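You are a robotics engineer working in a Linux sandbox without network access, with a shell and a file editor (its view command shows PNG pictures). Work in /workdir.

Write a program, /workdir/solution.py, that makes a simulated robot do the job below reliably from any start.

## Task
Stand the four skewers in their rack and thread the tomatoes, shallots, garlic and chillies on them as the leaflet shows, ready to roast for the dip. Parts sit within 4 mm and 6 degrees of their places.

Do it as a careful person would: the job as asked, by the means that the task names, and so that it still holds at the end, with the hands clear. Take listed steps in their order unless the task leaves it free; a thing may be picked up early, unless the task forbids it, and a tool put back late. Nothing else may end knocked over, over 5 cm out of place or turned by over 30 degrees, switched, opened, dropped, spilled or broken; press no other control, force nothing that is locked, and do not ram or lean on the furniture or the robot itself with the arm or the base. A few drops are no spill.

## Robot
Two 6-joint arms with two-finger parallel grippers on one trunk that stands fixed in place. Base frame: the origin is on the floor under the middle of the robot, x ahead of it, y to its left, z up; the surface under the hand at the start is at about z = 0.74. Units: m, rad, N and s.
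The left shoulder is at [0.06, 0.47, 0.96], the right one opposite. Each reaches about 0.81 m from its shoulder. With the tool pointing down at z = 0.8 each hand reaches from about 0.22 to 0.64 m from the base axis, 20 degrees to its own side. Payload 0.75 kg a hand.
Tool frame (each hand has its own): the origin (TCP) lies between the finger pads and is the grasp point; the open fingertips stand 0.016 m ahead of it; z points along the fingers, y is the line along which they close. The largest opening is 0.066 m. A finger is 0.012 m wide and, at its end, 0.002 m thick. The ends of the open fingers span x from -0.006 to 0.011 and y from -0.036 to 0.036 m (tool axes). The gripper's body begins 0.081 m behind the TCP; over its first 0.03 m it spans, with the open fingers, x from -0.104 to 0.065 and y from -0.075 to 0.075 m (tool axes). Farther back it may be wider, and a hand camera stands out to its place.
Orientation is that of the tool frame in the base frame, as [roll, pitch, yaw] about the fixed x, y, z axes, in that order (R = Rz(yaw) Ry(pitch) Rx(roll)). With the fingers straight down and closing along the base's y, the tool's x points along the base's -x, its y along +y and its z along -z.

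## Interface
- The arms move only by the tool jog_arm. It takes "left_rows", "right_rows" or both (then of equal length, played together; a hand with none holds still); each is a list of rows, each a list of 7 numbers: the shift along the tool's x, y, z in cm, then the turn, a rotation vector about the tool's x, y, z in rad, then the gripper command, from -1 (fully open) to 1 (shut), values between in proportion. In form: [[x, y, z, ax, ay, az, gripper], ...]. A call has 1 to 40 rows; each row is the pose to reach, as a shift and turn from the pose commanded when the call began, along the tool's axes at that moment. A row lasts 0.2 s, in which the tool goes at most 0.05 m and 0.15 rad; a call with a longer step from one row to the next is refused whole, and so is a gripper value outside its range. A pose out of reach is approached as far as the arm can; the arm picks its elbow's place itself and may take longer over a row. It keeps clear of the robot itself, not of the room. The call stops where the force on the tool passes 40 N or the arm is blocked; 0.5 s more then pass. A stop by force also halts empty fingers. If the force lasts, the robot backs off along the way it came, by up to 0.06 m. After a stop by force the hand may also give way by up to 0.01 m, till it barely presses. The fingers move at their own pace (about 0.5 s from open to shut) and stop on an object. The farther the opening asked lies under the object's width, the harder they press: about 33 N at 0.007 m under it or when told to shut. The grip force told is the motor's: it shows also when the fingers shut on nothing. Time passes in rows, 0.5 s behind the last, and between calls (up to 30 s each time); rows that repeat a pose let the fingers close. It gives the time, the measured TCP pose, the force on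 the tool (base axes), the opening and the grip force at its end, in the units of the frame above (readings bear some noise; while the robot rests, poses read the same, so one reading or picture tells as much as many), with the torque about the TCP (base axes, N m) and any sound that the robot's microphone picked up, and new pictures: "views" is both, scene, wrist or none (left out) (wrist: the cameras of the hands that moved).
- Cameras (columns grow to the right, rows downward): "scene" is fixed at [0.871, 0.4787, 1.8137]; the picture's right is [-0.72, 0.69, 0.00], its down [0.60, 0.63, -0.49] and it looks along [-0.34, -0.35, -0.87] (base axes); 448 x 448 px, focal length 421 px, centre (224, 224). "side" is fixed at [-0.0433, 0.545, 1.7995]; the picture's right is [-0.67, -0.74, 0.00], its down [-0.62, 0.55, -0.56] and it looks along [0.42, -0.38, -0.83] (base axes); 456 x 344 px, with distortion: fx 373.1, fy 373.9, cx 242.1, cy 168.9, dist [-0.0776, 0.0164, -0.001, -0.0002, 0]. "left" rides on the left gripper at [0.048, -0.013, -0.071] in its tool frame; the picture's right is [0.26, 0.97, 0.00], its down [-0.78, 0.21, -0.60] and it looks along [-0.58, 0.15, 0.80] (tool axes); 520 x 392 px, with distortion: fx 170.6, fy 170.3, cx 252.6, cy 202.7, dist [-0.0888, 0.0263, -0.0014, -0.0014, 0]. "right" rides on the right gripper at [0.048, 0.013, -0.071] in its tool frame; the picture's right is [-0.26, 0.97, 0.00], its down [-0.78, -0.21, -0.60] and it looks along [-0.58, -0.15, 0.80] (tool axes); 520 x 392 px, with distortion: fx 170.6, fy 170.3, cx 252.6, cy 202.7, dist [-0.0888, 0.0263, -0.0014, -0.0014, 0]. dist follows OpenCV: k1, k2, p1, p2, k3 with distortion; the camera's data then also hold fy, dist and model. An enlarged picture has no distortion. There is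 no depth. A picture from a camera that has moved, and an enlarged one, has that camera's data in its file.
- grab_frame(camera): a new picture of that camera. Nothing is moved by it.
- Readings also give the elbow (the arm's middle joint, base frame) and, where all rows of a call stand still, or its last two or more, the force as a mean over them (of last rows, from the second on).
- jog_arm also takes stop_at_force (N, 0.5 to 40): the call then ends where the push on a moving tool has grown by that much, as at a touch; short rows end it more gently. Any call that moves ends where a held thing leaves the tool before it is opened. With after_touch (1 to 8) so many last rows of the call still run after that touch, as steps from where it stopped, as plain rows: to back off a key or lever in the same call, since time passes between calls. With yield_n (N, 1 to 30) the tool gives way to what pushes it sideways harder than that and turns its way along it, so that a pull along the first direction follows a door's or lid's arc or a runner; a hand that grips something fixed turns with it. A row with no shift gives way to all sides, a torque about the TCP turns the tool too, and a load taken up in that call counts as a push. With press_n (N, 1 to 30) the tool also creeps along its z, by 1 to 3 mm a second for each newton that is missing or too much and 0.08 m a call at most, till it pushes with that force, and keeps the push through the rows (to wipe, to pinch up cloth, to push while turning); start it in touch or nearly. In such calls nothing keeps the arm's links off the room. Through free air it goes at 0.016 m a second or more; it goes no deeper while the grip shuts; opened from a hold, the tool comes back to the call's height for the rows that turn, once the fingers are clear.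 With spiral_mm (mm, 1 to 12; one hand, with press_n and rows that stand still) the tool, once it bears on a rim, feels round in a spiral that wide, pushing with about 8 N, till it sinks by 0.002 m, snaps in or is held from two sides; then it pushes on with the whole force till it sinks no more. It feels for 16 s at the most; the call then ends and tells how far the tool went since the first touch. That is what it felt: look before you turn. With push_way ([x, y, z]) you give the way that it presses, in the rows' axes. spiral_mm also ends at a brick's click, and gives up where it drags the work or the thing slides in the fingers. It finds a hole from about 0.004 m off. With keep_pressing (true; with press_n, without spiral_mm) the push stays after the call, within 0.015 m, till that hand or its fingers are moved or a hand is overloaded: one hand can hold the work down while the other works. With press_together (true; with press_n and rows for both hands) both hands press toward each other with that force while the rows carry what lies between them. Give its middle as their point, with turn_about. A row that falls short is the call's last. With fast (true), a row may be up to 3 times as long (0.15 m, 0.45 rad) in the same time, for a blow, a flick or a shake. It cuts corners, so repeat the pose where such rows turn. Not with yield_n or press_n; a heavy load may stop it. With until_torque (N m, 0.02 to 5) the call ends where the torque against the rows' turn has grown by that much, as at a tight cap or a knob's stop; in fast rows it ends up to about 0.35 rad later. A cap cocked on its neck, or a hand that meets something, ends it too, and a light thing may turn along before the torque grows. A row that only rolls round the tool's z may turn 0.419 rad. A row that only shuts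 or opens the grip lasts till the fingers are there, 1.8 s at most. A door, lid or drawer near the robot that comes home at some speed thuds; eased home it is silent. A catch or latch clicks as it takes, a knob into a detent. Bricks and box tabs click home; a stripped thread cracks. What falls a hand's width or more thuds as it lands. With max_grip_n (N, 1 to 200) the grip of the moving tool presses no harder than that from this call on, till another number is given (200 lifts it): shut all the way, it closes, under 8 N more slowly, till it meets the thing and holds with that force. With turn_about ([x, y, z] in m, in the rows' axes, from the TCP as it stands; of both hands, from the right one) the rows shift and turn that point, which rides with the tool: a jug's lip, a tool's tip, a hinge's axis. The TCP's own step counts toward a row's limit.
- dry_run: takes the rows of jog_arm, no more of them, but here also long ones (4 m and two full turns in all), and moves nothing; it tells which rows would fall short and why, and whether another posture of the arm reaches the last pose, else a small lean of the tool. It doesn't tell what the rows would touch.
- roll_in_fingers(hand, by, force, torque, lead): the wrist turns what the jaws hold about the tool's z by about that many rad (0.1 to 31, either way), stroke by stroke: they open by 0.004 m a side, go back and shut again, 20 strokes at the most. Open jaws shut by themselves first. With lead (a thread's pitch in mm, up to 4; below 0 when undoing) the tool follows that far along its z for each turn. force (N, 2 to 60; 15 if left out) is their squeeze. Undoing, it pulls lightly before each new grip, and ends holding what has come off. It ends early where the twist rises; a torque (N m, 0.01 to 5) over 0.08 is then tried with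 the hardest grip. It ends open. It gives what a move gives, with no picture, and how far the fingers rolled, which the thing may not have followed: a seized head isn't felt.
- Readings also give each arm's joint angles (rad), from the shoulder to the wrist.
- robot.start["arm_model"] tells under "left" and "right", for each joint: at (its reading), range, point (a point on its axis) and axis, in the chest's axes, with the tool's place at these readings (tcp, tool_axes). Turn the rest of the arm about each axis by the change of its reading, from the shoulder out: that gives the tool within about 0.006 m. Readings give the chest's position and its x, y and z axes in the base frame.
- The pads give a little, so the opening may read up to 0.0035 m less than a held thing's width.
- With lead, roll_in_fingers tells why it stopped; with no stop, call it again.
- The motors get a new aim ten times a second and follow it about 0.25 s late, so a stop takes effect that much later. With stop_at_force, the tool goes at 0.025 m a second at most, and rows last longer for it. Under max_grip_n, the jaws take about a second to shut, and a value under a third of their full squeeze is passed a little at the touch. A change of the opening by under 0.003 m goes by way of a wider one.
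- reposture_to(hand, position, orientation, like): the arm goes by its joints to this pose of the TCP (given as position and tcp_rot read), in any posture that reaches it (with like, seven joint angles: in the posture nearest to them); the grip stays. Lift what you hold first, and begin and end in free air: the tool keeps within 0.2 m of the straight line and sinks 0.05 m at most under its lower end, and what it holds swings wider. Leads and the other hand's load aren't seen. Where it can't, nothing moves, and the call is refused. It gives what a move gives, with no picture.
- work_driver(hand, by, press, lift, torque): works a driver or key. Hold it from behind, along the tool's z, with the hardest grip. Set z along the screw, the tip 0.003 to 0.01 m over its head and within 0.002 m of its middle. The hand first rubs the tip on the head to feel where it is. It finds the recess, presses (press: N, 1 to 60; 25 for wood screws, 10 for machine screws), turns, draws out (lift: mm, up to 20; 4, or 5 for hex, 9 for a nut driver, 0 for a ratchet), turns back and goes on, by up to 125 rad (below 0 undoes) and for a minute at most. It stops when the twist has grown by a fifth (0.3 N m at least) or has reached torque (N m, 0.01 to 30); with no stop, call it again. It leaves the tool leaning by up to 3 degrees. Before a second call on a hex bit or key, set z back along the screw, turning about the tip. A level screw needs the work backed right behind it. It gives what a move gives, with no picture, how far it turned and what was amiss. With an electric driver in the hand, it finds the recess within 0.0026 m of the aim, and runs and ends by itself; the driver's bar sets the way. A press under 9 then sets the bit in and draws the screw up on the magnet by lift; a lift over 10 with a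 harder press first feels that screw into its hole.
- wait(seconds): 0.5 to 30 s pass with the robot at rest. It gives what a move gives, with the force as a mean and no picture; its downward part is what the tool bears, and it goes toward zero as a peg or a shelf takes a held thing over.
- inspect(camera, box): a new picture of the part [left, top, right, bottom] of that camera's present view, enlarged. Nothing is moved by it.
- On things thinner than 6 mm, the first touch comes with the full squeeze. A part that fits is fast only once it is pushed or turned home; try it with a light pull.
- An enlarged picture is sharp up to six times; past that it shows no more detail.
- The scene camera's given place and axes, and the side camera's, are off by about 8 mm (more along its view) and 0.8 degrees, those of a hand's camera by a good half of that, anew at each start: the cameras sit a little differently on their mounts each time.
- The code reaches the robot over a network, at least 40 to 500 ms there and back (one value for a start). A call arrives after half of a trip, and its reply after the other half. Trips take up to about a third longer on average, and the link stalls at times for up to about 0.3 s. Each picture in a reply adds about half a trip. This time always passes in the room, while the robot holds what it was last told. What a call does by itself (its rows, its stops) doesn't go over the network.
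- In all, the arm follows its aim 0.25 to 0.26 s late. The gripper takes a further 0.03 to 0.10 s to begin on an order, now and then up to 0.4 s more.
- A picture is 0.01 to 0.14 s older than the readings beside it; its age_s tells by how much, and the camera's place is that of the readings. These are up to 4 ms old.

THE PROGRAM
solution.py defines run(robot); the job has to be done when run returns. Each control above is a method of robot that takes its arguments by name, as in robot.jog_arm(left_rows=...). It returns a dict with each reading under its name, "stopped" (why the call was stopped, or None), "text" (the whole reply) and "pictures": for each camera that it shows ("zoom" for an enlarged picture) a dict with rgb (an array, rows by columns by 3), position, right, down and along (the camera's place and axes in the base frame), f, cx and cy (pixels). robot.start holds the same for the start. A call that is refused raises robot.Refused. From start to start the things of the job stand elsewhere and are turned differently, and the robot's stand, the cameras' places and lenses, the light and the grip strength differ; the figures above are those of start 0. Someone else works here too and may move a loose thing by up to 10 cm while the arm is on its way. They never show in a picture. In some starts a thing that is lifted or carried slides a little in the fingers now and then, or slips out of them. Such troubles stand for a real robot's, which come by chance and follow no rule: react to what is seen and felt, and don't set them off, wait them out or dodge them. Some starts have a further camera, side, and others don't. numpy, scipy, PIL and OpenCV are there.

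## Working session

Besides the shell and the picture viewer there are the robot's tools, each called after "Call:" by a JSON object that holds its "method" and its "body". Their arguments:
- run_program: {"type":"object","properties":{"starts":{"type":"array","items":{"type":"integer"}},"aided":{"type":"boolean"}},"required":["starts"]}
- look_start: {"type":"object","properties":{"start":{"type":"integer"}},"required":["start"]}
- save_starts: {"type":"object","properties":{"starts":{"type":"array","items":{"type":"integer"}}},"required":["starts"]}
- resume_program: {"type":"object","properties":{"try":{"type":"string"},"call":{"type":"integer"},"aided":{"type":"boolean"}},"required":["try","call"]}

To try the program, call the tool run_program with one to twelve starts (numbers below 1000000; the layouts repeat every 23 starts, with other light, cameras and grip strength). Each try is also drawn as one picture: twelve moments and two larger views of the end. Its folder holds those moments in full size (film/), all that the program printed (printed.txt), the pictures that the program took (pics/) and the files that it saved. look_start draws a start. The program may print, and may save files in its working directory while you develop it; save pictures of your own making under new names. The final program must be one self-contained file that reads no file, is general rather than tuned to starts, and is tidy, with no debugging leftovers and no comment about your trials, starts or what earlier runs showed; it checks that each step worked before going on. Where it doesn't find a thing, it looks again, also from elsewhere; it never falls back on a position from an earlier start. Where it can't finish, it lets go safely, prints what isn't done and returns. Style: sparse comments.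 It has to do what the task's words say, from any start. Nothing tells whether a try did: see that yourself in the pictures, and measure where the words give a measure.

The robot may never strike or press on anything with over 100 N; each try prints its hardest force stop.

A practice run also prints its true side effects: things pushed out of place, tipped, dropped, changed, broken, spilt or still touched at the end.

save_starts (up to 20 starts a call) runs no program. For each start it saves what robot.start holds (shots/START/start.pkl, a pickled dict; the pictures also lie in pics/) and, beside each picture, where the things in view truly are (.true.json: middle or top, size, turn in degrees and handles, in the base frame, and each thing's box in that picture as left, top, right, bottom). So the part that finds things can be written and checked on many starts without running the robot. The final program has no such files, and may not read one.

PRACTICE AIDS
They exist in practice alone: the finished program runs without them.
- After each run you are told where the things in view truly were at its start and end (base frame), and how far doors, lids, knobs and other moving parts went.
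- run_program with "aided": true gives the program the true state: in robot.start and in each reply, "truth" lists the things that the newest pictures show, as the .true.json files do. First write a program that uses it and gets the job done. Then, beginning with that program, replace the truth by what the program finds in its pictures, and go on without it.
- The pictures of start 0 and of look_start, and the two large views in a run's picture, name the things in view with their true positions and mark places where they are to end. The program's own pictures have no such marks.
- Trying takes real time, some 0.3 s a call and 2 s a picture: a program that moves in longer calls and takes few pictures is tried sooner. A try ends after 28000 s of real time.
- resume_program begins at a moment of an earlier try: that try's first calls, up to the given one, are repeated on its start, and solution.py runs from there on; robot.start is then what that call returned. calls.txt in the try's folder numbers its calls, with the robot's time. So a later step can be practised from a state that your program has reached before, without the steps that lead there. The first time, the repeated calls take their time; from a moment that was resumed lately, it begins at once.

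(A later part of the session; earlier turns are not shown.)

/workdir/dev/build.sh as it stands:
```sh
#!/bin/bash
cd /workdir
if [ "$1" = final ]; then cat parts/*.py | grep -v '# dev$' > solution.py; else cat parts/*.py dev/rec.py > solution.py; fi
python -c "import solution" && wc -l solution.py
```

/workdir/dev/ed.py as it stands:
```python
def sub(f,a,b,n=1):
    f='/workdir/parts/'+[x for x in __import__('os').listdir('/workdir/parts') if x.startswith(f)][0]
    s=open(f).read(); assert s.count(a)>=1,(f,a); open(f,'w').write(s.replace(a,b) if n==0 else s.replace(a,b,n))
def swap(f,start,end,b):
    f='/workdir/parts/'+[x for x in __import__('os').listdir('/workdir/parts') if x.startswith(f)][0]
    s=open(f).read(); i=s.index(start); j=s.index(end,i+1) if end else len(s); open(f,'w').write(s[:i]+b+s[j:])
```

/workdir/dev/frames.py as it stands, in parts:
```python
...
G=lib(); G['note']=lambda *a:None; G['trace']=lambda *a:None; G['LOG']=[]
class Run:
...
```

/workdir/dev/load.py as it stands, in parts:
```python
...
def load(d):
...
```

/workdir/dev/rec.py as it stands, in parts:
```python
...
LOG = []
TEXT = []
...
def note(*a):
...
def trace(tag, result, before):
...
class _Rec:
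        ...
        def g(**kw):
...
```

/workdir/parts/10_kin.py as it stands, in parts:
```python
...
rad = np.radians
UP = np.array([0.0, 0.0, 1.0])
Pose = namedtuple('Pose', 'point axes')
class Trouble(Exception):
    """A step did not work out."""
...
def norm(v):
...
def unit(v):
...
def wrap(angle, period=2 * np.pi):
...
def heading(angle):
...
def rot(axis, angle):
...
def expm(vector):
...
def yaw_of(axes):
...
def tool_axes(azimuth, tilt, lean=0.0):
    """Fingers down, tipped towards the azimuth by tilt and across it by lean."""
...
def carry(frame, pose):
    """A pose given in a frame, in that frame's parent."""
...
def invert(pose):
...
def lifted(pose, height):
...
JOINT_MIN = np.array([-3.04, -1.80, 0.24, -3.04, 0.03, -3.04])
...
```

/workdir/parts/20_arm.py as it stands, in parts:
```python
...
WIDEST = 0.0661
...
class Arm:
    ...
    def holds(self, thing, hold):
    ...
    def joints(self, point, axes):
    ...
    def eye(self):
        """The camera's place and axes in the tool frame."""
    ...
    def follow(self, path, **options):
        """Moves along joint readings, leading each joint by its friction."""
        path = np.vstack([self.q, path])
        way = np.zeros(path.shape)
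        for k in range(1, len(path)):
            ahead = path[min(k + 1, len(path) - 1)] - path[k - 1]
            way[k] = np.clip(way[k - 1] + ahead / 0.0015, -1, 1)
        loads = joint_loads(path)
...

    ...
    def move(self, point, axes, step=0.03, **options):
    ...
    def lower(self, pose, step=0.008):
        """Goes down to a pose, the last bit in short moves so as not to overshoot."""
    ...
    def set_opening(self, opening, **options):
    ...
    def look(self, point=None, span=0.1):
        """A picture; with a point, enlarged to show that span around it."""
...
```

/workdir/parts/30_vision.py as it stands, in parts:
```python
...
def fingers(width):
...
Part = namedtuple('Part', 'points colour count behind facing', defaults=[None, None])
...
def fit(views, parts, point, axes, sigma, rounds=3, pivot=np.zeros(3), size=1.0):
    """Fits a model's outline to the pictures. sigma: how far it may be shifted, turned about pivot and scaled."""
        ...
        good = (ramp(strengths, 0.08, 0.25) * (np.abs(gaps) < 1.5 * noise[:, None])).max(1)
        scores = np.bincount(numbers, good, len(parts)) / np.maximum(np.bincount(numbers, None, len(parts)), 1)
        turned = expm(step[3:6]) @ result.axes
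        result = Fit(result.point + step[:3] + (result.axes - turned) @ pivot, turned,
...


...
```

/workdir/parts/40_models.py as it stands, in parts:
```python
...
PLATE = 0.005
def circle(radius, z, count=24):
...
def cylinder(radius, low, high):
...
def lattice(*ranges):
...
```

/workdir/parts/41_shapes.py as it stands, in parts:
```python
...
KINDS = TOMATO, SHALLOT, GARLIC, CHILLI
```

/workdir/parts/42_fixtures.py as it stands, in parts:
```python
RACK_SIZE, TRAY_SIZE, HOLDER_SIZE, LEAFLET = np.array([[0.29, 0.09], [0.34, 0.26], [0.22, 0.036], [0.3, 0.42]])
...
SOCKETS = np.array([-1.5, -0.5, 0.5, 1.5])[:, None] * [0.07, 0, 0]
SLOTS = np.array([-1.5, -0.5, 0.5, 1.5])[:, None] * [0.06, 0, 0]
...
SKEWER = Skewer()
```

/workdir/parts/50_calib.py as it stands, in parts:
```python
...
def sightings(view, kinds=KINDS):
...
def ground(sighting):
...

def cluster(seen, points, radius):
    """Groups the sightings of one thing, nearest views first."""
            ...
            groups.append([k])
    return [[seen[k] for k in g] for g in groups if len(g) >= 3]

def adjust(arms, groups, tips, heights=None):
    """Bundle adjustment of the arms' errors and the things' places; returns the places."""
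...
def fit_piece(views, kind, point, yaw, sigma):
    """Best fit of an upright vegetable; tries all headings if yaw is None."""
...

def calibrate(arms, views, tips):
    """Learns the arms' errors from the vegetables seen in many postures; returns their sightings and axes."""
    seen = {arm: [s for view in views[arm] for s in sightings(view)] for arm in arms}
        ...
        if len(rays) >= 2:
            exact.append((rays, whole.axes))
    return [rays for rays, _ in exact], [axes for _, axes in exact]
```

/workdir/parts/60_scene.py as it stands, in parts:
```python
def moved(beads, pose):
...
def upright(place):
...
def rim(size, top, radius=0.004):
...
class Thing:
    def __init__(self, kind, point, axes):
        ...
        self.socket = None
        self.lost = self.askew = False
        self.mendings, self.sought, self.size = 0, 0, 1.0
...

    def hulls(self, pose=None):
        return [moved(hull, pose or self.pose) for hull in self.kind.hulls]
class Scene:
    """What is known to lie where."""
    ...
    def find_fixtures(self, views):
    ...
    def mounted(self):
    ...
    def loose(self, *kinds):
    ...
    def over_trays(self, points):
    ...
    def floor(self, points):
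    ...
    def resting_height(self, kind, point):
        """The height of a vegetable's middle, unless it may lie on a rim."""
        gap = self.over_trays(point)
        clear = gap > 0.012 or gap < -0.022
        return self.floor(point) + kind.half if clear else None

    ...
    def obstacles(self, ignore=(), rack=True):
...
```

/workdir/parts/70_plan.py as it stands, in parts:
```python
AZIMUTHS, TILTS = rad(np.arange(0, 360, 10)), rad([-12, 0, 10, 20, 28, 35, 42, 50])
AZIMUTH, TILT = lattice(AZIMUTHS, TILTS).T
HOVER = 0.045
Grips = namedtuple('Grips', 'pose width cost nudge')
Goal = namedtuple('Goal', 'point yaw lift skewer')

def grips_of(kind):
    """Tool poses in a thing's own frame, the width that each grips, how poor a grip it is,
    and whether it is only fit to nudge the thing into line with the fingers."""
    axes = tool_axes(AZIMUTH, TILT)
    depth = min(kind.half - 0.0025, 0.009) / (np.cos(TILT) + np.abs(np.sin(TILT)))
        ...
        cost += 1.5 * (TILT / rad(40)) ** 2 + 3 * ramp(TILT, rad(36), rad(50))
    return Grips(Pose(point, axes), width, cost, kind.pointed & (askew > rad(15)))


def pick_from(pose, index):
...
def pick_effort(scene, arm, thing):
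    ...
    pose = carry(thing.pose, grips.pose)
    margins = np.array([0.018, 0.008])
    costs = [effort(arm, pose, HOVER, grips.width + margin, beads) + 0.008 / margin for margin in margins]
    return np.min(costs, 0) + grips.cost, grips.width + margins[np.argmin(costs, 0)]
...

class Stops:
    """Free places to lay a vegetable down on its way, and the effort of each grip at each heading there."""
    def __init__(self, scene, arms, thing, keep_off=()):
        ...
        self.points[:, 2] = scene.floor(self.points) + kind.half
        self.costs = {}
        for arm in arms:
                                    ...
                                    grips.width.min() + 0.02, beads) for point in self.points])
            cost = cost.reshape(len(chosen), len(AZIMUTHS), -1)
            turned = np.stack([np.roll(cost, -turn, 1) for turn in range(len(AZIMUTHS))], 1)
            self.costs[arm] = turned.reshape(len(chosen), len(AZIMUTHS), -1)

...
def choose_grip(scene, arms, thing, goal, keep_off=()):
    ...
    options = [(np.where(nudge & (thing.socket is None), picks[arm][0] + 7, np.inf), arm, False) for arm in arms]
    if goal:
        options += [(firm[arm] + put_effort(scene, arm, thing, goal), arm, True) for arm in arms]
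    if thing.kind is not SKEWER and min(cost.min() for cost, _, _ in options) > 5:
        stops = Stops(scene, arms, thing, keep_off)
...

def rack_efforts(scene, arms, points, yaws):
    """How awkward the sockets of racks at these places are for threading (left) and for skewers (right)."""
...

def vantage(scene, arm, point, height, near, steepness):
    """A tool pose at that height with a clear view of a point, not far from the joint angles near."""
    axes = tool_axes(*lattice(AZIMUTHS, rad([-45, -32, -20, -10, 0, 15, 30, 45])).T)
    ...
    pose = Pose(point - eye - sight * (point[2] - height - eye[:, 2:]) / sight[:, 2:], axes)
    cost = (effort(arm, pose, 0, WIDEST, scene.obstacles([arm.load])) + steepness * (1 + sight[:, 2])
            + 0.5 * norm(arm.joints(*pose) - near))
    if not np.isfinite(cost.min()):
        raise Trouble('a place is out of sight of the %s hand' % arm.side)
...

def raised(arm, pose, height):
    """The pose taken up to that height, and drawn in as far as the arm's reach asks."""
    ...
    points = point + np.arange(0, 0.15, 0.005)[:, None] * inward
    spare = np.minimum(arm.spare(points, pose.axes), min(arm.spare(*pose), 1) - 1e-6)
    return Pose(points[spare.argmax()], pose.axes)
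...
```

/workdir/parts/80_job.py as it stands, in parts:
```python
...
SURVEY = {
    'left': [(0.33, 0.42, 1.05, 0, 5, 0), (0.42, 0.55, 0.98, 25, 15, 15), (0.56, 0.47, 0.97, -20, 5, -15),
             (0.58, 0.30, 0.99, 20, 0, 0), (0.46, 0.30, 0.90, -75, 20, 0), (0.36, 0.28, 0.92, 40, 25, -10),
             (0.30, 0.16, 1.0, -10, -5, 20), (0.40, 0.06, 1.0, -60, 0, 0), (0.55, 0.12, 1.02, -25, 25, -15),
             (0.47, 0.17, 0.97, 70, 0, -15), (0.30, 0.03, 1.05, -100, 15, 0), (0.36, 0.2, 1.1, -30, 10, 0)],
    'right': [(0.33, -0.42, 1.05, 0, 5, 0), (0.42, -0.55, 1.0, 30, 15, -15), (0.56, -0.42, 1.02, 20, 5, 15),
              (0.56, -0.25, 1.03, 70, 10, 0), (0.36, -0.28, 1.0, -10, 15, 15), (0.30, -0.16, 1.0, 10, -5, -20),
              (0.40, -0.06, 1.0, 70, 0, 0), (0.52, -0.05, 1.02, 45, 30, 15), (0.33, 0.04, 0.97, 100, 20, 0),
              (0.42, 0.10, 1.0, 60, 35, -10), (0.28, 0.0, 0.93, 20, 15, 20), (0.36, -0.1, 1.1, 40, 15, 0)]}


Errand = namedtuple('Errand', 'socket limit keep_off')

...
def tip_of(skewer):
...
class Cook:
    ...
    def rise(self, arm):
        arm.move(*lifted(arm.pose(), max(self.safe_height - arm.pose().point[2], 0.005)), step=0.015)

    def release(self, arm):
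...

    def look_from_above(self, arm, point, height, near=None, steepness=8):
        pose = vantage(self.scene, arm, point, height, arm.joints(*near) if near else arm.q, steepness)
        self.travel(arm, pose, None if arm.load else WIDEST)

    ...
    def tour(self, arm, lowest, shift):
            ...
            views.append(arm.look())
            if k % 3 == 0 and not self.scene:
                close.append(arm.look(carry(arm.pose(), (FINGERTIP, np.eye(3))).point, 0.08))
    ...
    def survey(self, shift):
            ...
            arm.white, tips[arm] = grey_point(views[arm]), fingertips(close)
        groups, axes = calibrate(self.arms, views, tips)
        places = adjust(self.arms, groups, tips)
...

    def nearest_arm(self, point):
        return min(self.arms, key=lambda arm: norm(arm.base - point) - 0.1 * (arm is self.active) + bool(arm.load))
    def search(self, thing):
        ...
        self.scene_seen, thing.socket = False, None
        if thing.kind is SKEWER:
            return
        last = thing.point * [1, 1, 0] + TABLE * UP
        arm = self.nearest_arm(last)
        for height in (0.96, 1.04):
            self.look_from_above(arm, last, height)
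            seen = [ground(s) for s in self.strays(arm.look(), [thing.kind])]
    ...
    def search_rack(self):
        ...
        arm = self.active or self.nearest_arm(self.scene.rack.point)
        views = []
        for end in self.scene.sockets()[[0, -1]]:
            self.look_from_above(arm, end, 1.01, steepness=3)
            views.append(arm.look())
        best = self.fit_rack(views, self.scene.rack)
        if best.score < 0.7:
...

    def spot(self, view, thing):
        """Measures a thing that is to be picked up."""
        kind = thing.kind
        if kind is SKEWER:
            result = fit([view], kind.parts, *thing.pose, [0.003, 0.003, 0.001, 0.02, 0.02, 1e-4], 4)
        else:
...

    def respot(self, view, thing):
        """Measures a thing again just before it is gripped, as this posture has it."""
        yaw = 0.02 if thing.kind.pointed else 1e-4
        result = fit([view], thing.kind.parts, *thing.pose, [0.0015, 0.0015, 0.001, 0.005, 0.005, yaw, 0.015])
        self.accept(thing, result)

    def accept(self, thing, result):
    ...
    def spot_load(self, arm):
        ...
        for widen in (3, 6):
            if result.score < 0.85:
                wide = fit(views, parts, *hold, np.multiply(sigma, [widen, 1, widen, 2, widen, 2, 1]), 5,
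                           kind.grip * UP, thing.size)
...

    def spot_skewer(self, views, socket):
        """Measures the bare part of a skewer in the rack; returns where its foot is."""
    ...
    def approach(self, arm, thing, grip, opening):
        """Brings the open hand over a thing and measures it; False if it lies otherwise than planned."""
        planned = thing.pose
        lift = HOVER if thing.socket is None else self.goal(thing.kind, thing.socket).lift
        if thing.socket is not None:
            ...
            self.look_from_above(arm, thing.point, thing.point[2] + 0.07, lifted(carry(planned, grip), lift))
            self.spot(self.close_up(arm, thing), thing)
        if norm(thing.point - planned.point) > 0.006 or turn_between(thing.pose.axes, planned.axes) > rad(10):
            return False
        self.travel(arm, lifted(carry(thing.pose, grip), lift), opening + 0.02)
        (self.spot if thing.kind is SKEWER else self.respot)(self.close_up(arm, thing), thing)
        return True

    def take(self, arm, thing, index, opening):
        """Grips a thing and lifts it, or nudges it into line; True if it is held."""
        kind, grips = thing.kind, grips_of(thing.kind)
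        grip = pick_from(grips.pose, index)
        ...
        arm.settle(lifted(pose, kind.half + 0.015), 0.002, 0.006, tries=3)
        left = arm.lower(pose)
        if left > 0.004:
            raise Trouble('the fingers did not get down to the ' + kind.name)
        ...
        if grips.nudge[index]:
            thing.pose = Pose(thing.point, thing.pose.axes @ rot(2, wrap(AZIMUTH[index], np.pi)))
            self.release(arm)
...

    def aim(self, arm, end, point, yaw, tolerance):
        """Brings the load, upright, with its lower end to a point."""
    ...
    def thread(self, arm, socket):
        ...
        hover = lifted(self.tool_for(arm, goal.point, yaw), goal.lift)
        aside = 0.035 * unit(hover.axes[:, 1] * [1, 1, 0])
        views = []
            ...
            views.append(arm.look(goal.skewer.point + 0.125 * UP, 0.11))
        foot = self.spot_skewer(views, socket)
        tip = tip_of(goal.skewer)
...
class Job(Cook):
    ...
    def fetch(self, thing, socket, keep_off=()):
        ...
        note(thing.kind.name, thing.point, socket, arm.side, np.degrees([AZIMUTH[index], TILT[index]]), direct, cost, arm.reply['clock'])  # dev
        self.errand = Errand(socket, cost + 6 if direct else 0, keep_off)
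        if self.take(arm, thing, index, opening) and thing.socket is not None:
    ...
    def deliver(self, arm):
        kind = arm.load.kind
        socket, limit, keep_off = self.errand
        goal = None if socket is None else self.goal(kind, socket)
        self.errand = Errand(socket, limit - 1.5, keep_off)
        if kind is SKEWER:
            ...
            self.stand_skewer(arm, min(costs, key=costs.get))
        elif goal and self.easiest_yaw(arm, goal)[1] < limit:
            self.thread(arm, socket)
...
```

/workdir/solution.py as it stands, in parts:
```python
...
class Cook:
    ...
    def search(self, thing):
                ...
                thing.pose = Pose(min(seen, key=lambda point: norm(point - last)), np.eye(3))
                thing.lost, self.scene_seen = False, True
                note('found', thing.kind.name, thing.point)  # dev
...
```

```bash
cd /workdir && cp -r parts tmp/parts_016 && cat > tmp/edit4.py <<'EOF'
import sys; sys.path.insert(0,'dev')
from ed import *
# reach
sub('20_arm','''        path = np.vstack([self.q, path])
        way = np.zeros(path.shape)
''','''        path = np.vstack([self.q, path])
        if path[-1, 2] < min(JOINT_MIN[2] + 0.03, path[0, 2]):
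            raise Trouble('a place is out of reach of the %s hand' % self.side)
        way = np.zeros(path.shape)
''')
sub('70_plan','def raised(arm, pose, height):','def raised(arm, pose, height, spare=1):')
sub('70_plan','min(arm.spare(*pose), 1) - 1e-6','min(arm.spare(*pose), spare) - 1e-6')
sub('80_job',"""        arm.move(*lifted(arm.pose(), max(self.safe_height - arm.pose().point[2], 0.005)), step=0.015)
""","""        arm.move(*raised(arm, arm.pose(), max(self.safe_height, arm.pose().point[2] + 0.005), 0.15), step=0.015)
""")
swap('80_job',"        aside = 0.035 * unit(","        foot = self.spot_skewer(views, socket)",'''        views = []
        for pose in sorted(asides(arm, hover), key=lambda pose: norm(pose.point - arm.pose().point)):
            self.travel(arm, pose)
            views.append(arm.look(goal.skewer.point + 0.125 * UP, 0.11))
''')
sub('70_plan','''def raised(''','''def asides(arm, pose):
    """Two poses in reach beside this one, from which the load does not hide what is under it."""
    ahead = np.arctan2(-pose.axes[0, 1], pose.axes[1, 1])
    points = pose.point + 0.035 * heading(ahead + rad(np.arange(-90, 91, 30))) + 0.004 * UP
    spare = arm.spare(points, pose.axes)
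    good = np.flatnonzero(spare >= min(arm.spare(*pose) - 0.15, 0.85, np.sort(spare)[-3]))
    return [Pose(points[k], pose.axes) for k in good[[0, -1]]]


def raised(''')
# scores of unseen parts
sub('30_vision',"""        scores = np.bincount(numbers, good, len(parts)) / np.maximum(np.bincount(numbers, None, len(parts)), 1)
""","""        scores = (np.bincount(numbers, good, len(parts)) + 1) / (np.bincount(numbers, None, len(parts)) + 1)
""")
# survey poses
sub('80_job',"""    'left': [(0.33, 0.42, 1.05, 0, 5, 0), (0.42, 0.55, 0.98, 25, 15, 15), (0.56, 0.47, 0.97, -20, 5, -15),
             (0.58, 0.30, 0.99, 20, 0, 0), (0.46, 0.30, 0.90, -75, 20, 0), (0.36, 0.28, 0.92, 40, 25, -10),
             (0.30, 0.16, 1.0, -10, -5, 20), (0.40, 0.06, 1.0, -60, 0, 0), (0.55, 0.12, 1.02, -25, 25, -15),
             (0.47, 0.17, 0.97, 70, 0, -15), (0.30, 0.03, 1.05, -100, 15, 0), (0.36, 0.2, 1.1, -30, 10, 0)],
    'right': [(0.33, -0.42, 1.05, 0, 5, 0), (0.42, -0.55, 1.0, 30, 15, -15), (0.56, -0.42, 1.02, 20, 5, 15),
              (0.56, -0.25, 1.03, 70, 10, 0), (0.36, -0.28, 1.0, -10, 15, 15), (0.30, -0.16, 1.0, 10, -5, -20),
              (0.40, -0.06, 1.0, 70, 0, 0), (0.52, -0.05, 1.02, 45, 30, 15), (0.33, 0.04, 0.97, 100, 20, 0),
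              (0.42, 0.10, 1.0, 60, 35, -10), (0.28, 0.0, 0.93, 20, 15, 20), (0.36, -0.1, 1.1, 40, 15, 0)]}
""","""    'left': [(0.33, 0.42, 1.05, 0, 5, 0), (0.28, 0.54, 0.99, 10, -15, 0), (0.42, 0.55, 0.98, 25, 15, 15),
             (0.66, 0.62, 0.97, 20, 20, 0), (0.68, 0.45, 0.97, -10, 25, 0), (0.56, 0.47, 0.97, -20, 5, -15),
             (0.58, 0.30, 0.99, 20, 0, 0), (0.46, 0.30, 0.90, -75, 20, 0), (0.36, 0.28, 0.92, 40, 25, -10),
             (0.30, 0.16, 1.0, -10, -5, 20), (0.40, 0.06, 1.0, -60, 0, 0), (0.55, 0.12, 1.02, -25, 25, -15),
             (0.47, 0.17, 0.97, 70, 0, -15), (0.30, 0.03, 1.05, -100, 15, 0), (0.36, 0.2, 1.1, -30, 10, 0)],
    'right': [(0.33, -0.42, 1.05, 0, 5, 0), (0.28, -0.34, 0.99, 0, -15, 0), (0.42, -0.55, 1.0, 30, 15, -15),
              (0.66, -0.40, 1.01, -10, 25, 0), (0.56, -0.42, 1.02, 20, 5, 15), (0.56, -0.25, 1.03, 70, 10, 0),
              (0.36, -0.28, 1.0, -10, 15, 15), (0.30, -0.16, 1.0, 10, -5, -20), (0.40, -0.06, 1.0, 70, 0, 0),
              (0.52, -0.05, 1.02, 45, 30, 15), (0.33, 0.04, 0.97, 100, 20, 0), (0.41, 0.09, 1.0, 60, 35, -10),
              (0.28, 0.0, 0.93, 20, 15, 20), (0.36, -0.1, 1.1, 40, 15, 0)]}
""")
sub('80_job','if k % 3 == 0 and not self.scene:','if k % 4 == 0 and not self.scene:')
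sub('50_calib','def cluster(seen, points, radius):','def cluster(seen, points, radius, least=3):')
sub('50_calib','if len(g) >= 3]','if len(g) >= least]')
swap('80_job',"        groups, axes = calibrate(self.arms, views, tips)","    def nearest_arm",'''        groups = calibrate(self.arms, views, tips)
        places = adjust(self.arms, groups, tips)
        views = sum(views.values(), [])
        scene = Scene(views)
        adjust(self.arms, groups, tips, [scene.resting_height(g[0].kind, p) for g, p in zip(groups, places)])
        for view in views:
            view.place()
        self.scene = scene
        self.take_stock(views)
        note('survey', len(groups), [len(t) for t in tips.values()])  # dev
        LOG.append(('cal', [a.errors.copy() for a in self.arms], [(t.kind.name, t.pose) for t in scene.things], scene.rack))  # dev

    def take_stock(self, views=None):
        """Finds the rack and all loose things afresh."""
        scene = self.scene
        shift = 0.025 * heading(self.arms[0].reply['clock'])
        views = views or [view for arm in self.arms for view in self.tour(arm, 0.98, shift)[0]]
        scene.find_fixtures(views)
        scene.things = scene.mounted() + [arm.load for arm in self.arms if arm.load]
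        seen = [s for view in views for s in self.strays(view, KINDS)]
        found = []
        for group in cluster(seen, np.array([ground(s) for s in seen]), 0.015, 1):
            point = np.median([ground(s) for s in group[:4]], 0)
            result = fit_piece([s.view for s in group[:4]], group[0].kind, point, None, [0.003] * 3 + [0.01] * 3)
            found.append((result.score * min(len(group), 4), Thing(group[0].kind, *result[:2])))
        for slot in moved(SLOTS, upright(scene.holder)) + PLATE * UP:
            near = sorted(views, key=lambda view: norm(view.point - slot))[:4]
            result = fit(near, SKEWER.parts[:2], slot, np.eye(3), [0.003, 0.003, 0.001, 0.01, 0.01, 1e-4])
            note('  slot', result.scores)  # dev
            found.append((result.scores[1], Thing(SKEWER, *result[:2])))
        for evidence, thing in sorted(found, key=lambda pair: -pair[0]):
            wanted = sum(t.kind is thing.kind for t in scene.things) < len(SOCKETS)
            if wanted and evidence > 0.55 and all(norm(t.point - thing.point) > 0.014 for t in scene.things):
                scene.things.append(thing)
        self.rack_seen = self.scene_seen = True
        note('stock', [len(scene.loose(k)) for k in (SKEWER, *KINDS)], np.array(sorted(e for e, _ in found)))  # dev

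    def strays(self, view, kinds, sought=None):
        """Sightings that no known thing accounts for."""
        known = [t for t in self.scene.things if not t.lost and t is not sought and t.kind is not SKEWER]
        return [s for s in sightings(view, kinds)
                if all(norm(np.cross((t.point - view.point) @ view.axes, s.ray))
                       > t.kind.reach * (0.7 if t.socket is None else 1.2)
                       for t in known if t.kind.colour is s.kind.colour or t.socket is not None)]

''')
sub('50_calib','''returns their sightings and axes."""''','''returns their sightings."""''')
sub('50_calib','exact.append((rays, whole.axes))','exact.append(rays)')
sub('50_calib','    return [rays for rays, _ in exact], [axes for _, axes in exact]','    return exact')
sub('50_calib','''def calibrate(''','''def fit_tipped(views, kind, point):
    """Best fit of a vegetable that may lie any way."""
    rolls = (0, 90, 180, 270) if kind.pointed else (15, 40, 65, 90)
    yaw, roll = rad(lattice(np.arange(0, 360, 30), rolls)).T
    fits = [fit(views, kind.parts, point, axes, [0.003, 0.003, 0.004, 0.14, 0.14, 0.17], 2)
            for axes in rot(2, yaw) @ rot(0, roll)]
    fits = [fit(views, kind.parts, *f[:2], [0.001] * 3 + [0.1] * 3 + [0.01], 4)
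            for f in sorted(fits, key=lambda f: -f.score)[:8]]
    best = max(fits, key=lambda f: f.score * f.count ** 0.1)
    return best._replace(axes=best.axes @ rot(0, np.pi * (best.axes[2, 2] < 0 and not kind.pointed)))


def calibrate(''')
# scene
sub('60_scene',"self.lost = self.askew = False","self.lost = self.askew = self.tipped = False")
sub('60_scene','''unless it may lie on a rim."""
        gap = self.over_trays(point)
        clear = gap > 0.012 or gap < -0.022
''','''unless it may lie on something."""
        gap = self.over_trays(point)
        near = min(beyond(self.rack, RACK_SIZE, point), beyond(self.holder, HOLDER_SIZE, point))
        clear = (gap > 0.012 or gap < -0.022) and near > 0.01
''')
sub('60_scene','''    def hulls(self''','''    def next_up(self):
        """The side that is to come up next, in its own frame; turning it over takes two goes."""
        return np.array([0.0, 1.0, 0.0]) if self.pose.axes[2, 2] < -0.5 else UP

    def hulls(self''')
# grips
swap('70_plan','def grips_of(kind):','    axes = tool_axes(AZIMUTH, TILT)','''def grips_of(thing):
    """Tool poses in a thing's own frame, the width that each grips, how poor a grip it is,
    and whether it is only fit to nudge the thing into line with the fingers."""
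    kind = thing.kind
''')
sub('70_plan','''    return Grips(Pose(point, axes), width, cost, kind.pointed & (askew > rad(15)))
''','''    grips = Grips(Pose(point, axes), width, cost, kind.pointed & (askew > rad(15)))
    return leaning_grips(thing, grips) if thing.tipped else grips


def leaning_grips(thing, grips):
    """Grips on a tipped vegetable, leaning towards the side that is to come up."""
    own, side = thing.pose.axes, thing.next_up()
    towards = np.cross(UP, own @ side)
    along = np.arctan2(own[1, 0], own[0, 0])
    frame = expm(unit(towards) * min(np.arccos(own[2] @ side), LEAN)) @ rot(2, along)
    point, axes = carry((np.zeros(3), frame), grips.pose)
    corners = lattice([-0.003, 0.009], [-1, 1], [0.016]) * np.c_[0 * TILT + 1, grips.width / 2 + 0.006, 0 * TILT + 1][:, None]
    sunk = (thing.kind.points @ own[2]).min() - point[:, 2] - (corners * axes[:, None, 2]).sum(-1).min(-1)
    point = point + axes[..., 2] * (np.maximum(sunk, 0) / np.minimum(axes[:, 2, 2], -0.3))[:, None]
    pose = carry((np.zeros(3), own.T), (point, axes))
    cost = 0.5 * grips.cost + 3 * np.arccos(np.clip(-pose.axes[..., 2] @ side, -1, 1)) + 300 * np.maximum(sunk, 0)
    return grips._replace(pose=pose, cost=cost)
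''')
sub('70_plan','HOVER = 0.045\n','HOVER, LEAN = 0.045, rad(25)\n')
sub('70_plan','grips_of(thing.kind)','grips_of(thing)',0)
sub('70_plan','''    margins = np.array([0.018, 0.008])
''','''    margins = np.array([0.018, 0.008])[int(thing.tipped):]
''')
swap('70_plan','class Stops:','        self.costs = {}','''def free_places(scene, arms, thing, keep_off=(), enough=0.04):
    """Places with room for a vegetable, those first that both arms reach."""
    kind, beads = thing.kind, scene.obstacles([thing])
    points = lattice(np.arange(scene.front + 0.02, 0.6, 0.02), np.arange(-0.3, 0.45, 0.02), [0.0])
    room = (norm(points[:, None, :2] - beads[:, :2]) - beads[:, 3]).min(-1) - kind.reach
    for place in [scene.rack, *keep_off]:
        room = np.minimum(room, beyond(place, RACK_SIZE, points) - kind.reach - 0.01)
    far = np.max([norm((points - arm.base)[:, :2]) for arm in arms], 0)
    chosen = []
    for k in np.argsort(far - np.minimum(room / enough, 1) * enough ** 2 / 0.04):
        if room[k] > 0.012 and len(chosen) < 24 and all(norm(points[k] - p) > 0.035 for p in chosen):
            chosen.append(points[k])
    if not chosen:
        raise Trouble('no free place to lay a %s down' % kind.name)
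    return chosen + scene.floor(np.array(chosen))[:, None] * UP


class Stops:
    """Free places to lay a vegetable down on its way, and the effort of each grip at each heading there."""

    def __init__(self, scene, arms, thing, keep_off=()):
        grips, beads = grips_of(thing), scene.obstacles([thing])
        self.points = free_places(scene, arms, thing, keep_off) + thing.kind.half * UP
''')
sub('70_plan','cost.reshape(len(chosen), len(AZIMUTHS), -1)','cost.reshape(len(cost), len(AZIMUTHS), -1)')
sub('70_plan','turned.reshape(len(chosen), len(AZIMUTHS), -1)','turned.reshape(len(cost), len(AZIMUTHS), -1)')
sub('70_plan','''    if goal:
        options +=''','''    if thing.tipped:
        options += [(firm[arm], arm, False) for arm in arms]
    elif goal:
        options +=''')
sub('70_plan','if thing.kind is not SKEWER and min(','if thing.kind is not SKEWER and not thing.tipped and min(')
sub('70_plan','''def rack_efforts(''','''def choose_righting(scene, arms, arm, side, keep_off=()):
    """The tool pose that lays the load down in the open with that side as far up as may be."""
    thing = arm.load
    tilt, lean = rad(lattice(np.arange(-35, 46, 5), np.arange(-48, 49, 6))).T
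    own = tool_axes(0.0, tilt, lean) @ arm.hold.axes
    miss = np.arccos(np.clip(own[:, 2] @ side, -1, 1))
    cost = 12 * miss + 2 * (tilt ** 2 + lean ** 2) + 8 * thing.kind.pointed * np.abs(own[:, 2, 0])
    best = np.argsort(cost)[[0, 1, 2, 4, 8, 16, 32]]
    places = free_places(scene, arms, thing, keep_off, 0.08)[::2]
    k, azimuth, place = lattice(best, np.arange(0, len(AZIMUTHS), 2), np.arange(len(places))).T
    axes = rot(2, AZIMUTHS[azimuth]) @ own[k]
    points = places[place] - (axes[:, 2] @ thing.kind.points.T).min(-1)[:, None] * UP
    poses = carry((points, axes), invert(arm.hold))
    cost = cost[k] + 0.1 * place + effort(arm, poses, HOVER, arm.width + 0.02, scene.obstacles([thing]))
    if not np.isfinite(cost.min()):
        raise Trouble('no place in reach to set a %s upright' % thing.kind.name)
    note('  righting', np.degrees([tilt, lean, miss])[:, k[cost.argmin()]], points[cost.argmin()], cost.min())  # dev
    return pick_from(poses, cost.argmin())


def rack_efforts(''')
sub('70_plan','def vantage(scene, arm, point, height, near, steepness):','def vantage(scene, arm, point, height, near, insistence, sights):')
sub('70_plan','''with a clear view of a point, not far from the joint angles near."""''','''that views a point along one of the sights, not far from the joint angles near."""''')
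sub('70_plan','''    cost = (effort(arm, pose, 0, WIDEST, scene.obstacles([arm.load])) + steepness * (1 + sight[:, 2])
            + 0.5 * norm(arm.joints(*pose) - near))
''','''    cost = (effort(arm, pose, 0, WIDEST, scene.obstacles([arm.load]))
            + insistence * (1 - (sight @ np.transpose(sights)).max(-1)) + 0.5 * norm(arm.joints(*pose) - near))
''')
sub('80_job','''near=None, steepness=8):
        pose = vantage(self.scene, arm, point, height, arm.joints(*near) if near else arm.q, steepness)
''','''near=None, insistence=8, sights=(-UP,)):
        pose = vantage(self.scene, arm, point, height, arm.joints(*near) if near else arm.q, insistence, sights)
''')
sub('80_job','steepness=','insistence=',0)
# spot
swap('80_job','    def spot(self, view, thing):','    def respot(','''    def spot(self, arm, thing):
        """Measures a loose vegetable from above and, if it does not seem to stand upright, from the side too."""
        kind, view = thing.kind, self.close_up(arm, thing)
        result = self.fit_loose([view], thing, thing.point)
        near = [ground(s) for s in self.strays(view, [kind], thing)]
        if result.score < 0.8:
            result = max([result] + [self.fit_loose([view], thing, point) for point in near], key=lambda f: f.score)
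        if result.scores[0] < 0.8 or result.scores[1] < 0.7 or result.axes[2, 2] < UPRIGHT:
            point = min(near, key=lambda point: norm(point - result.point), default=result.point)
            if near or result.score > 0.45:
                around = yaw_of(result.axes) + rad([90, 270] if kind.pointed else np.arange(0, 360, 30))
                self.look_from_above(arm, point, point[2] + 0.06, None, 20, unit(heading(around) - UP))
                views = [view, arm.look(point, 2 * kind.reach + 0.04)]
                tipped = fit_tipped(views, kind, point)
                result = fit(views, kind.parts, *result[:2], [0.001] * 3 + [0.01, 0.01, 0.05, 0.01])
                trace('tipped ' + kind.name, tipped, result)  # dev
                result = tipped if tipped.score > result.score + 0.02 else result
        thing.tipped = result.axes[2, 2] < UPRIGHT
        turn = yaw_of(result.axes) - yaw_of(thing.pose.axes)
        turn = 0 if thing.tipped else wrap(turn, kind.period or 1e-9) - turn
        self.accept(thing, result._replace(axes=result.axes @ rot(2, turn)))

''')
sub('80_job','''        yaw = 0.02 if thing.kind.pointed else 1e-4
        result = fit([view], thing.kind.parts, *thing.pose, [0.0015, 0.0015, 0.001, 0.005, 0.005, yaw, 0.015])
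        self.accept(thing, result)
''','''        if thing.kind is SKEWER:
            sigma = [0.003, 0.003, 0.001, 0.02, 0.02, 1e-4]
        else:
            sigma = [0.0015, 0.0015, 0.001, 0.005, 0.005, 0.02 if thing.kind.pointed else 1e-4, 0.015]
        self.accept(thing, fit([view], thing.kind.parts, *thing.pose, sigma, 4))
''')
sub('80_job','''        planned = thing.pose
''','''        planned, tipped = thing.pose, thing.tipped
''')
sub('80_job','''            self.spot(self.close_up(arm, thing), thing)
        if norm(thing.point - planned.point) > 0.006 or turn_between(thing.pose.axes, planned.axes) > rad(10):
            return False
''','''            if not thing.tipped or not self.still_there(arm, thing):
                self.spot(arm, thing)
        if (norm(thing.point - planned.point) > 0.006 or turn_between(thing.pose.axes, planned.axes) > rad(10)
                or thing.tipped != tipped):
            return False
''')
sub('80_job',"        (self.spot if thing.kind is SKEWER else self.respot)(self.close_up(arm, thing), thing)\n","        self.respot(self.close_up(arm, thing), thing)\n")
sub('80_job','''    def respot(''','''    def still_there(self, arm, thing):
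        return fit([self.close_up(arm, thing)], thing.kind.parts, *thing.pose, [0.0015] * 3 + [0.01] * 3).score > 0.85

    def respot(''')
sub('80_job','kind, grips = thing.kind, grips_of(thing.kind)','kind, grips = thing.kind, grips_of(thing)')
sub('80_job','thing.pose.axes @ rot(2, wrap(AZIMUTH[index], np.pi)))','rot(2, wrap(AZIMUTH[index], np.pi)) @ thing.pose.axes)')
sub('80_job','            if result.score < 0.85:\n                wide','            if result.score < 0.85 or min(result.scores[:3]) < 0.65:\n                wide')
sub('80_job','''    def aim(self''','''    def set_upright(self, arm, side, keep_off):
        """Lays the load down turned so far that it stands, or topples, with that side up."""
        thing = arm.load
        pose = choose_righting(self.scene, self.arms, arm, side, keep_off)
        self.travel(arm, lifted(pose, HOVER))
        arm.lower(lifted(pose, 0.001))
        arm.holds(None, None)
        arm.set_opening(arm.width + 0.008)
        falling = np.cross(thing.pose.axes @ side, UP)
        thing.pose, thing.tipped = Pose(thing.point, expm(falling) @ thing.pose.axes), True
        away = np.cross(falling, UP)
        arm.opening = min(arm.width + 0.02, WIDEST)
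        arm.move(arm.pose().point - 0.025 * pose.axes[:, 2] + 0.01 * away, pose.axes, step=0.005)
        self.rise(arm)
        self.look_from_above(arm, thing.point, thing.point[2] + 0.07)
        self.spot(arm, thing)

    def aim(self''')
sub('80_job','''        left = arm.lower(pose)
        note('  down\'''','''        left = arm.lower(pose)
        self.check_pierced(arm, goal.skewer)
        note('  down\'''')
sub('80_job','''    def spot_skewer(''','''    def check_pierced(self, arm, skewer):
        """Checks that the skewer comes out of the load's hole."""
        piece = arm.load
        top, end = piece.kind.half, tip_of(skewer)[2] - piece.point[2]
        shaft = Part(np.r_[cylinder(0.002, top, end - 0.0103), circle(0.0003, end)], None, 50)
        view = arm.look(piece.point + min(end, top + 0.03) / 2 * UP, 0.07)
        result = fit([view], [shaft], piece.point, np.eye(3), [0.0008, 0.0008, 0.002, 0.03, 0.03, 1e-4], 4, top * UP)
        trace('pierced skewer', result, (piece.point, np.eye(3)))  # dev
        if result.score < 0.3 and result.count > 10:
            raise Trouble('the skewer did not go through the ' + piece.kind.name)

    def spot_skewer(''')
sub('80_job',"Errand = namedtuple('Errand', 'socket limit keep_off')","Errand = namedtuple('Errand', 'socket limit keep_off side')\nUPRIGHT = np.cos(rad(7))")
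sub('80_job','cost + 6 if direct else 0, keep_off)','cost + 6 if direct else 0, keep_off, thing.next_up())')
sub('80_job','socket, limit, keep_off = self.errand','socket, limit, keep_off, side = self.errand')
sub('80_job','self.errand = Errand(socket, limit - 1.5, keep_off)','self.errand = self.errand._replace(limit=limit - 1.5)')
sub('80_job','''        elif goal and self.easiest''','''        elif arm.load.tipped:
            self.set_upright(arm, side, keep_off)
        elif goal and self.easiest''')
sub('80_job','''        if kind is SKEWER:
            sockets = [max(''','''        if any(t.tipped for t in things):
            return next(t for t in things if t.tipped), sockets[0]
        if kind is SKEWER:
            sockets = [max(''')
EOF
python tmp/edit4.py && sed -i 's/\[:12\]$/[:12]/' dev/frames.py && dev/build.sh && grep -n "grips_of" parts/*.py
```

```text
2173 solution.py
parts/70_plan.py:10:def grips_of(thing):
parts/70_plan.py:63:    grips = grips_of(thing)
parts/70_plan.py:91:    grips = grips_of(thing)
parts/70_plan.py:119:        grips, beads = grips_of(thing), scene.obstacles([thing])
parts/70_plan.py:132:    grips = grips_of(thing)
parts/70_plan.py:142:    nudge = grips_of(thing).nudge
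parts/80_job.py:398:        kind, grips = thing.kind, grips_of(thing)
```

```bash
cd /workdir && python - <<'EOF'
import sys; sys.path.insert(0,'dev')
from ed import *
sub('80_job','thing.pose, thing.tipped = Pose(thing.point, expm(falling) @ thing.pose.axes), True','thing.pose = Pose(thing.point, expm(falling) @ thing.pose.axes)')
sub('80_job','thing.lost, self.scene_seen = False, True','thing.lost, thing.tipped, self.scene_seen = False, False, True')
EOF
cat > dev/exp1.py <<'EOF'

_next = Thing.next_up
Thing.next_up = lambda s: getattr(s, 'forced', None) if getattr(s, 'forced', None) is not None else _next(s)
def _exp(self):
    self.survey(np.zeros(3))
    sc = self.scene
    for n, kind in enumerate((CHILLI, GARLIC, TOMATO, SHALLOT, CHILLI, GARLIC)):
        things = sorted(sc.loose(kind), key=lambda t: min(norm(t.point - a.base) for a in self.arms) + getattr(t, 'used', 0))
        t = things[0]; t.used = 1
        plan = [[0, 1.0 - 2 * (n > 3), 0]] + [[0, 0, -1.0]] * kind.pointed * (n < 4)
        for step in range(9):
            try:
                if t.lost:
                    self.search(t)
                    if t.lost: break
                t.forced = None
                arm = self.nearest_arm(t.point)
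                if step == 0 or not t.tipped:
                    self.look_from_above(arm, t.point, t.point[2] + 0.07); self.spot(arm, t)
                if plan and t.pose.axes[2] @ plan[0] > 0.7: plan.pop(0)
                if plan and step < 5 and abs(t.pose.axes[2] @ plan[0]) < 0.7:
                    t.forced = np.array(plan[0]); t.tipped = True
                    if not kind.pointed: plan.pop(0)
                elif not t.tipped: break
                before, want = t.pose.axes[2].copy(), t.next_up()
                self.fetch(t, None)
                if self.active.load:
                    self.deliver(self.active)
                    note('RESULT', kind.name, before.round(1), 'want', want, 'got', t.pose.axes[2].round(1), 'OK' if t.pose.axes[2] @ want > 0.9 else 'NO')
            except Trouble as e:
                note('TROUBLE', e); self.back_off()
                if self.active.load: self.release(self.active)
        t.forced = None
        if self.arms[0].reply['clock'] > 900: break
    print(' '.join(x.split()[2][0] + x[-2:] for x in TEXT if 'RESULT' in x))
Job.run = _exp
EOF
cat parts/*.py dev/rec.py dev/exp1.py > solution.py; python -c "import solution"
cat > tmp/t23.py <<'EOF'
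import sys,time; sys.path.insert(0,'dev')
from frames import *
globals().update({k:v for k,v in G.items() if not k.startswith('__')})
G['audit']=lambda *a:None; G['note']=print
r=Run('016_start3'); arms=list(r.arms.values())
views=[r.view(k) for k,c in enumerate(r.calls) if c[0]=='grab_frame'][:24]
job=Job.__new__(Job); job.arms=arms; job.scene=sc=Scene(views); t0=time.time(); job.take_stock(views); print(time.time()-t0)
for kind,roll in ((CHILLI,90),(CHILLI,180),(GARLIC,-90),(TOMATO,64),(SHALLOT,90),(TOMATO,10)):
    t=sc.loose(kind)[1]; keep=t.pose; t.pose=Pose(t.point,t.pose.axes@rot(0,rad(roll))); t.tipped=True
    t0=time.time(); arm,i,op,d,c=choose_grip(sc,arms,t,None); g=pick_from(grips_of(t).pose,i); p=carry(t.pose,g)
    print(kind.name,roll,t.point,arm.side,np.degrees([AZIMUTH[i],TILT[i]]),op,'%.1f'%c,'tool y,z up',p.axes[2,1:],'centre in tool',invert(g).point)
    arm.load,arm.hold=t,invert(g); p=choose_righting(sc,arms,arm,t.next_up()); print('   ',p.point,time.time()-t0); arm.load=None; t.pose=keep; t.tipped=False
r=Run('016_start2'); t0=time.time()
for k in (267,339):
    tr=[t for t in r.traces if t[0]==k][0]; f=fit_tipped([r.view(k),r.view(k+2)],TOMATO,tr[2].point); print(f.score,f.scores,f.count,np.degrees(np.arccos(f.axes[2,2])),f.point,time.time()-t0)
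EOF
python tmp/t23.py
```

```text
  slot [0.5864 1.    ]
  slot [0.5149 0.9836]
  slot [0.7131 0.9751]
  slot [0.5562 0.989 ]
stock [4, 4, 4, 4, 4] [0.9751 0.9836 0.989  1.     2.7333 2.9667 2.9667 3.1333 3.4333 3.4333 3.5669 3.5982 3.6333 3.7842 3.8167 3.897  3.9505 3.9555 3.9833 3.997 ]
8.098500728607178
chilli 90 [ 0.3411 -0.2133  0.7523] right [0. 0.] 0.0238 5.3 tool y,z up [ 0.4226 -0.9063] centre in tool [0.003  0.     0.0138]
  righting [  0.     -48.      16.9695] [0.2915 0.     0.7492] 4.965938931316052
    [0.2841 0.0077 0.7584] 0.13583660125732422
chilli 180 [ 0.3411 -0.2133  0.7523] right [0. 0.] 0.0238 5.2 tool y,z up [ 0.4226 -0.9063] centre in tool [0.003  0.     0.0136]
  righting [  0.     -48.      16.9695] [0.2915 0.     0.7484] 4.981357396191876
    [0.2842 0.0077 0.7575] 0.14071321487426758
garlic -90 [0.3401 0.4155 0.753 ] left [  0. -12.] 0.028399999999999998 5.4 tool y,z up [-0.4226 -0.8865] centre in tool [ 0.0021 -0.      0.0133]
  righting [-10.      48.      17.1728] [0.2915 0.     0.75  ] 5.509279619781241
    [0.3    0.0059 0.7585] 0.10150647163391113
tomato 64 [0.5959 0.3819 0.7621] left [120.  10.] 0.04788815188724721 2.8 tool y,z up [-0.2113 -0.829 ] centre in tool [0.003  0.     0.0082]
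  righting [-25.      18.       0.3706] [0.2915 0.     0.7566] 0.6557770426959856
    [0.2974 0.0025 0.7624] 0.11110305786132812
shallot 90 [0.3717 0.1825 0.7535] left [80. 20.] 0.03872072834011302 3.6 tool y,z up [ 0.0734 -0.7093] centre in tool [0.003 0.    0.009]
  righting [-35.      -6.      10.0695] [0.2915 0.     0.7544] 2.8772012485705707
    [0.2991 0.0006 0.76  ] 0.11913466453552246
tomato 10 [0.5959 0.3819 0.7621] left [0. 0.] 0.048 1.0 tool y,z up [ 0.1745 -0.9847] centre in tool [ 0.003 -0.     0.007]
  righting [0. 0. 0.] [0.2915 0.     0.7565] 0.0
    [0.2945 0.     0.7635] 0.11785674095153809
0.9625 [0.9504 1.     1.    ] 160 64.07359250521421 [0.4745 0.1806 0.761 ] 1.4344737529754639
0.975 [0.9669 1.     1.    ] 160 61.09253320503366 [ 0.342  -0.0216  0.7602] 2.877162218093872
```

```bash
cd /workdir && python - <<'EOF'
import sys; sys.path.insert(0,'dev')
from ed import *
sub('70_plan','''    for place in [scene.rack, *keep_off]:
''','''    room = np.minimum(room, points[:, 0] - scene.front + 0.02)
    for place in [scene.rack, *keep_off]:
''')
EOF
cat parts/*.py dev/rec.py dev/exp1.py > solution.py; python -c "import solution"
```

```text
(no output)
```

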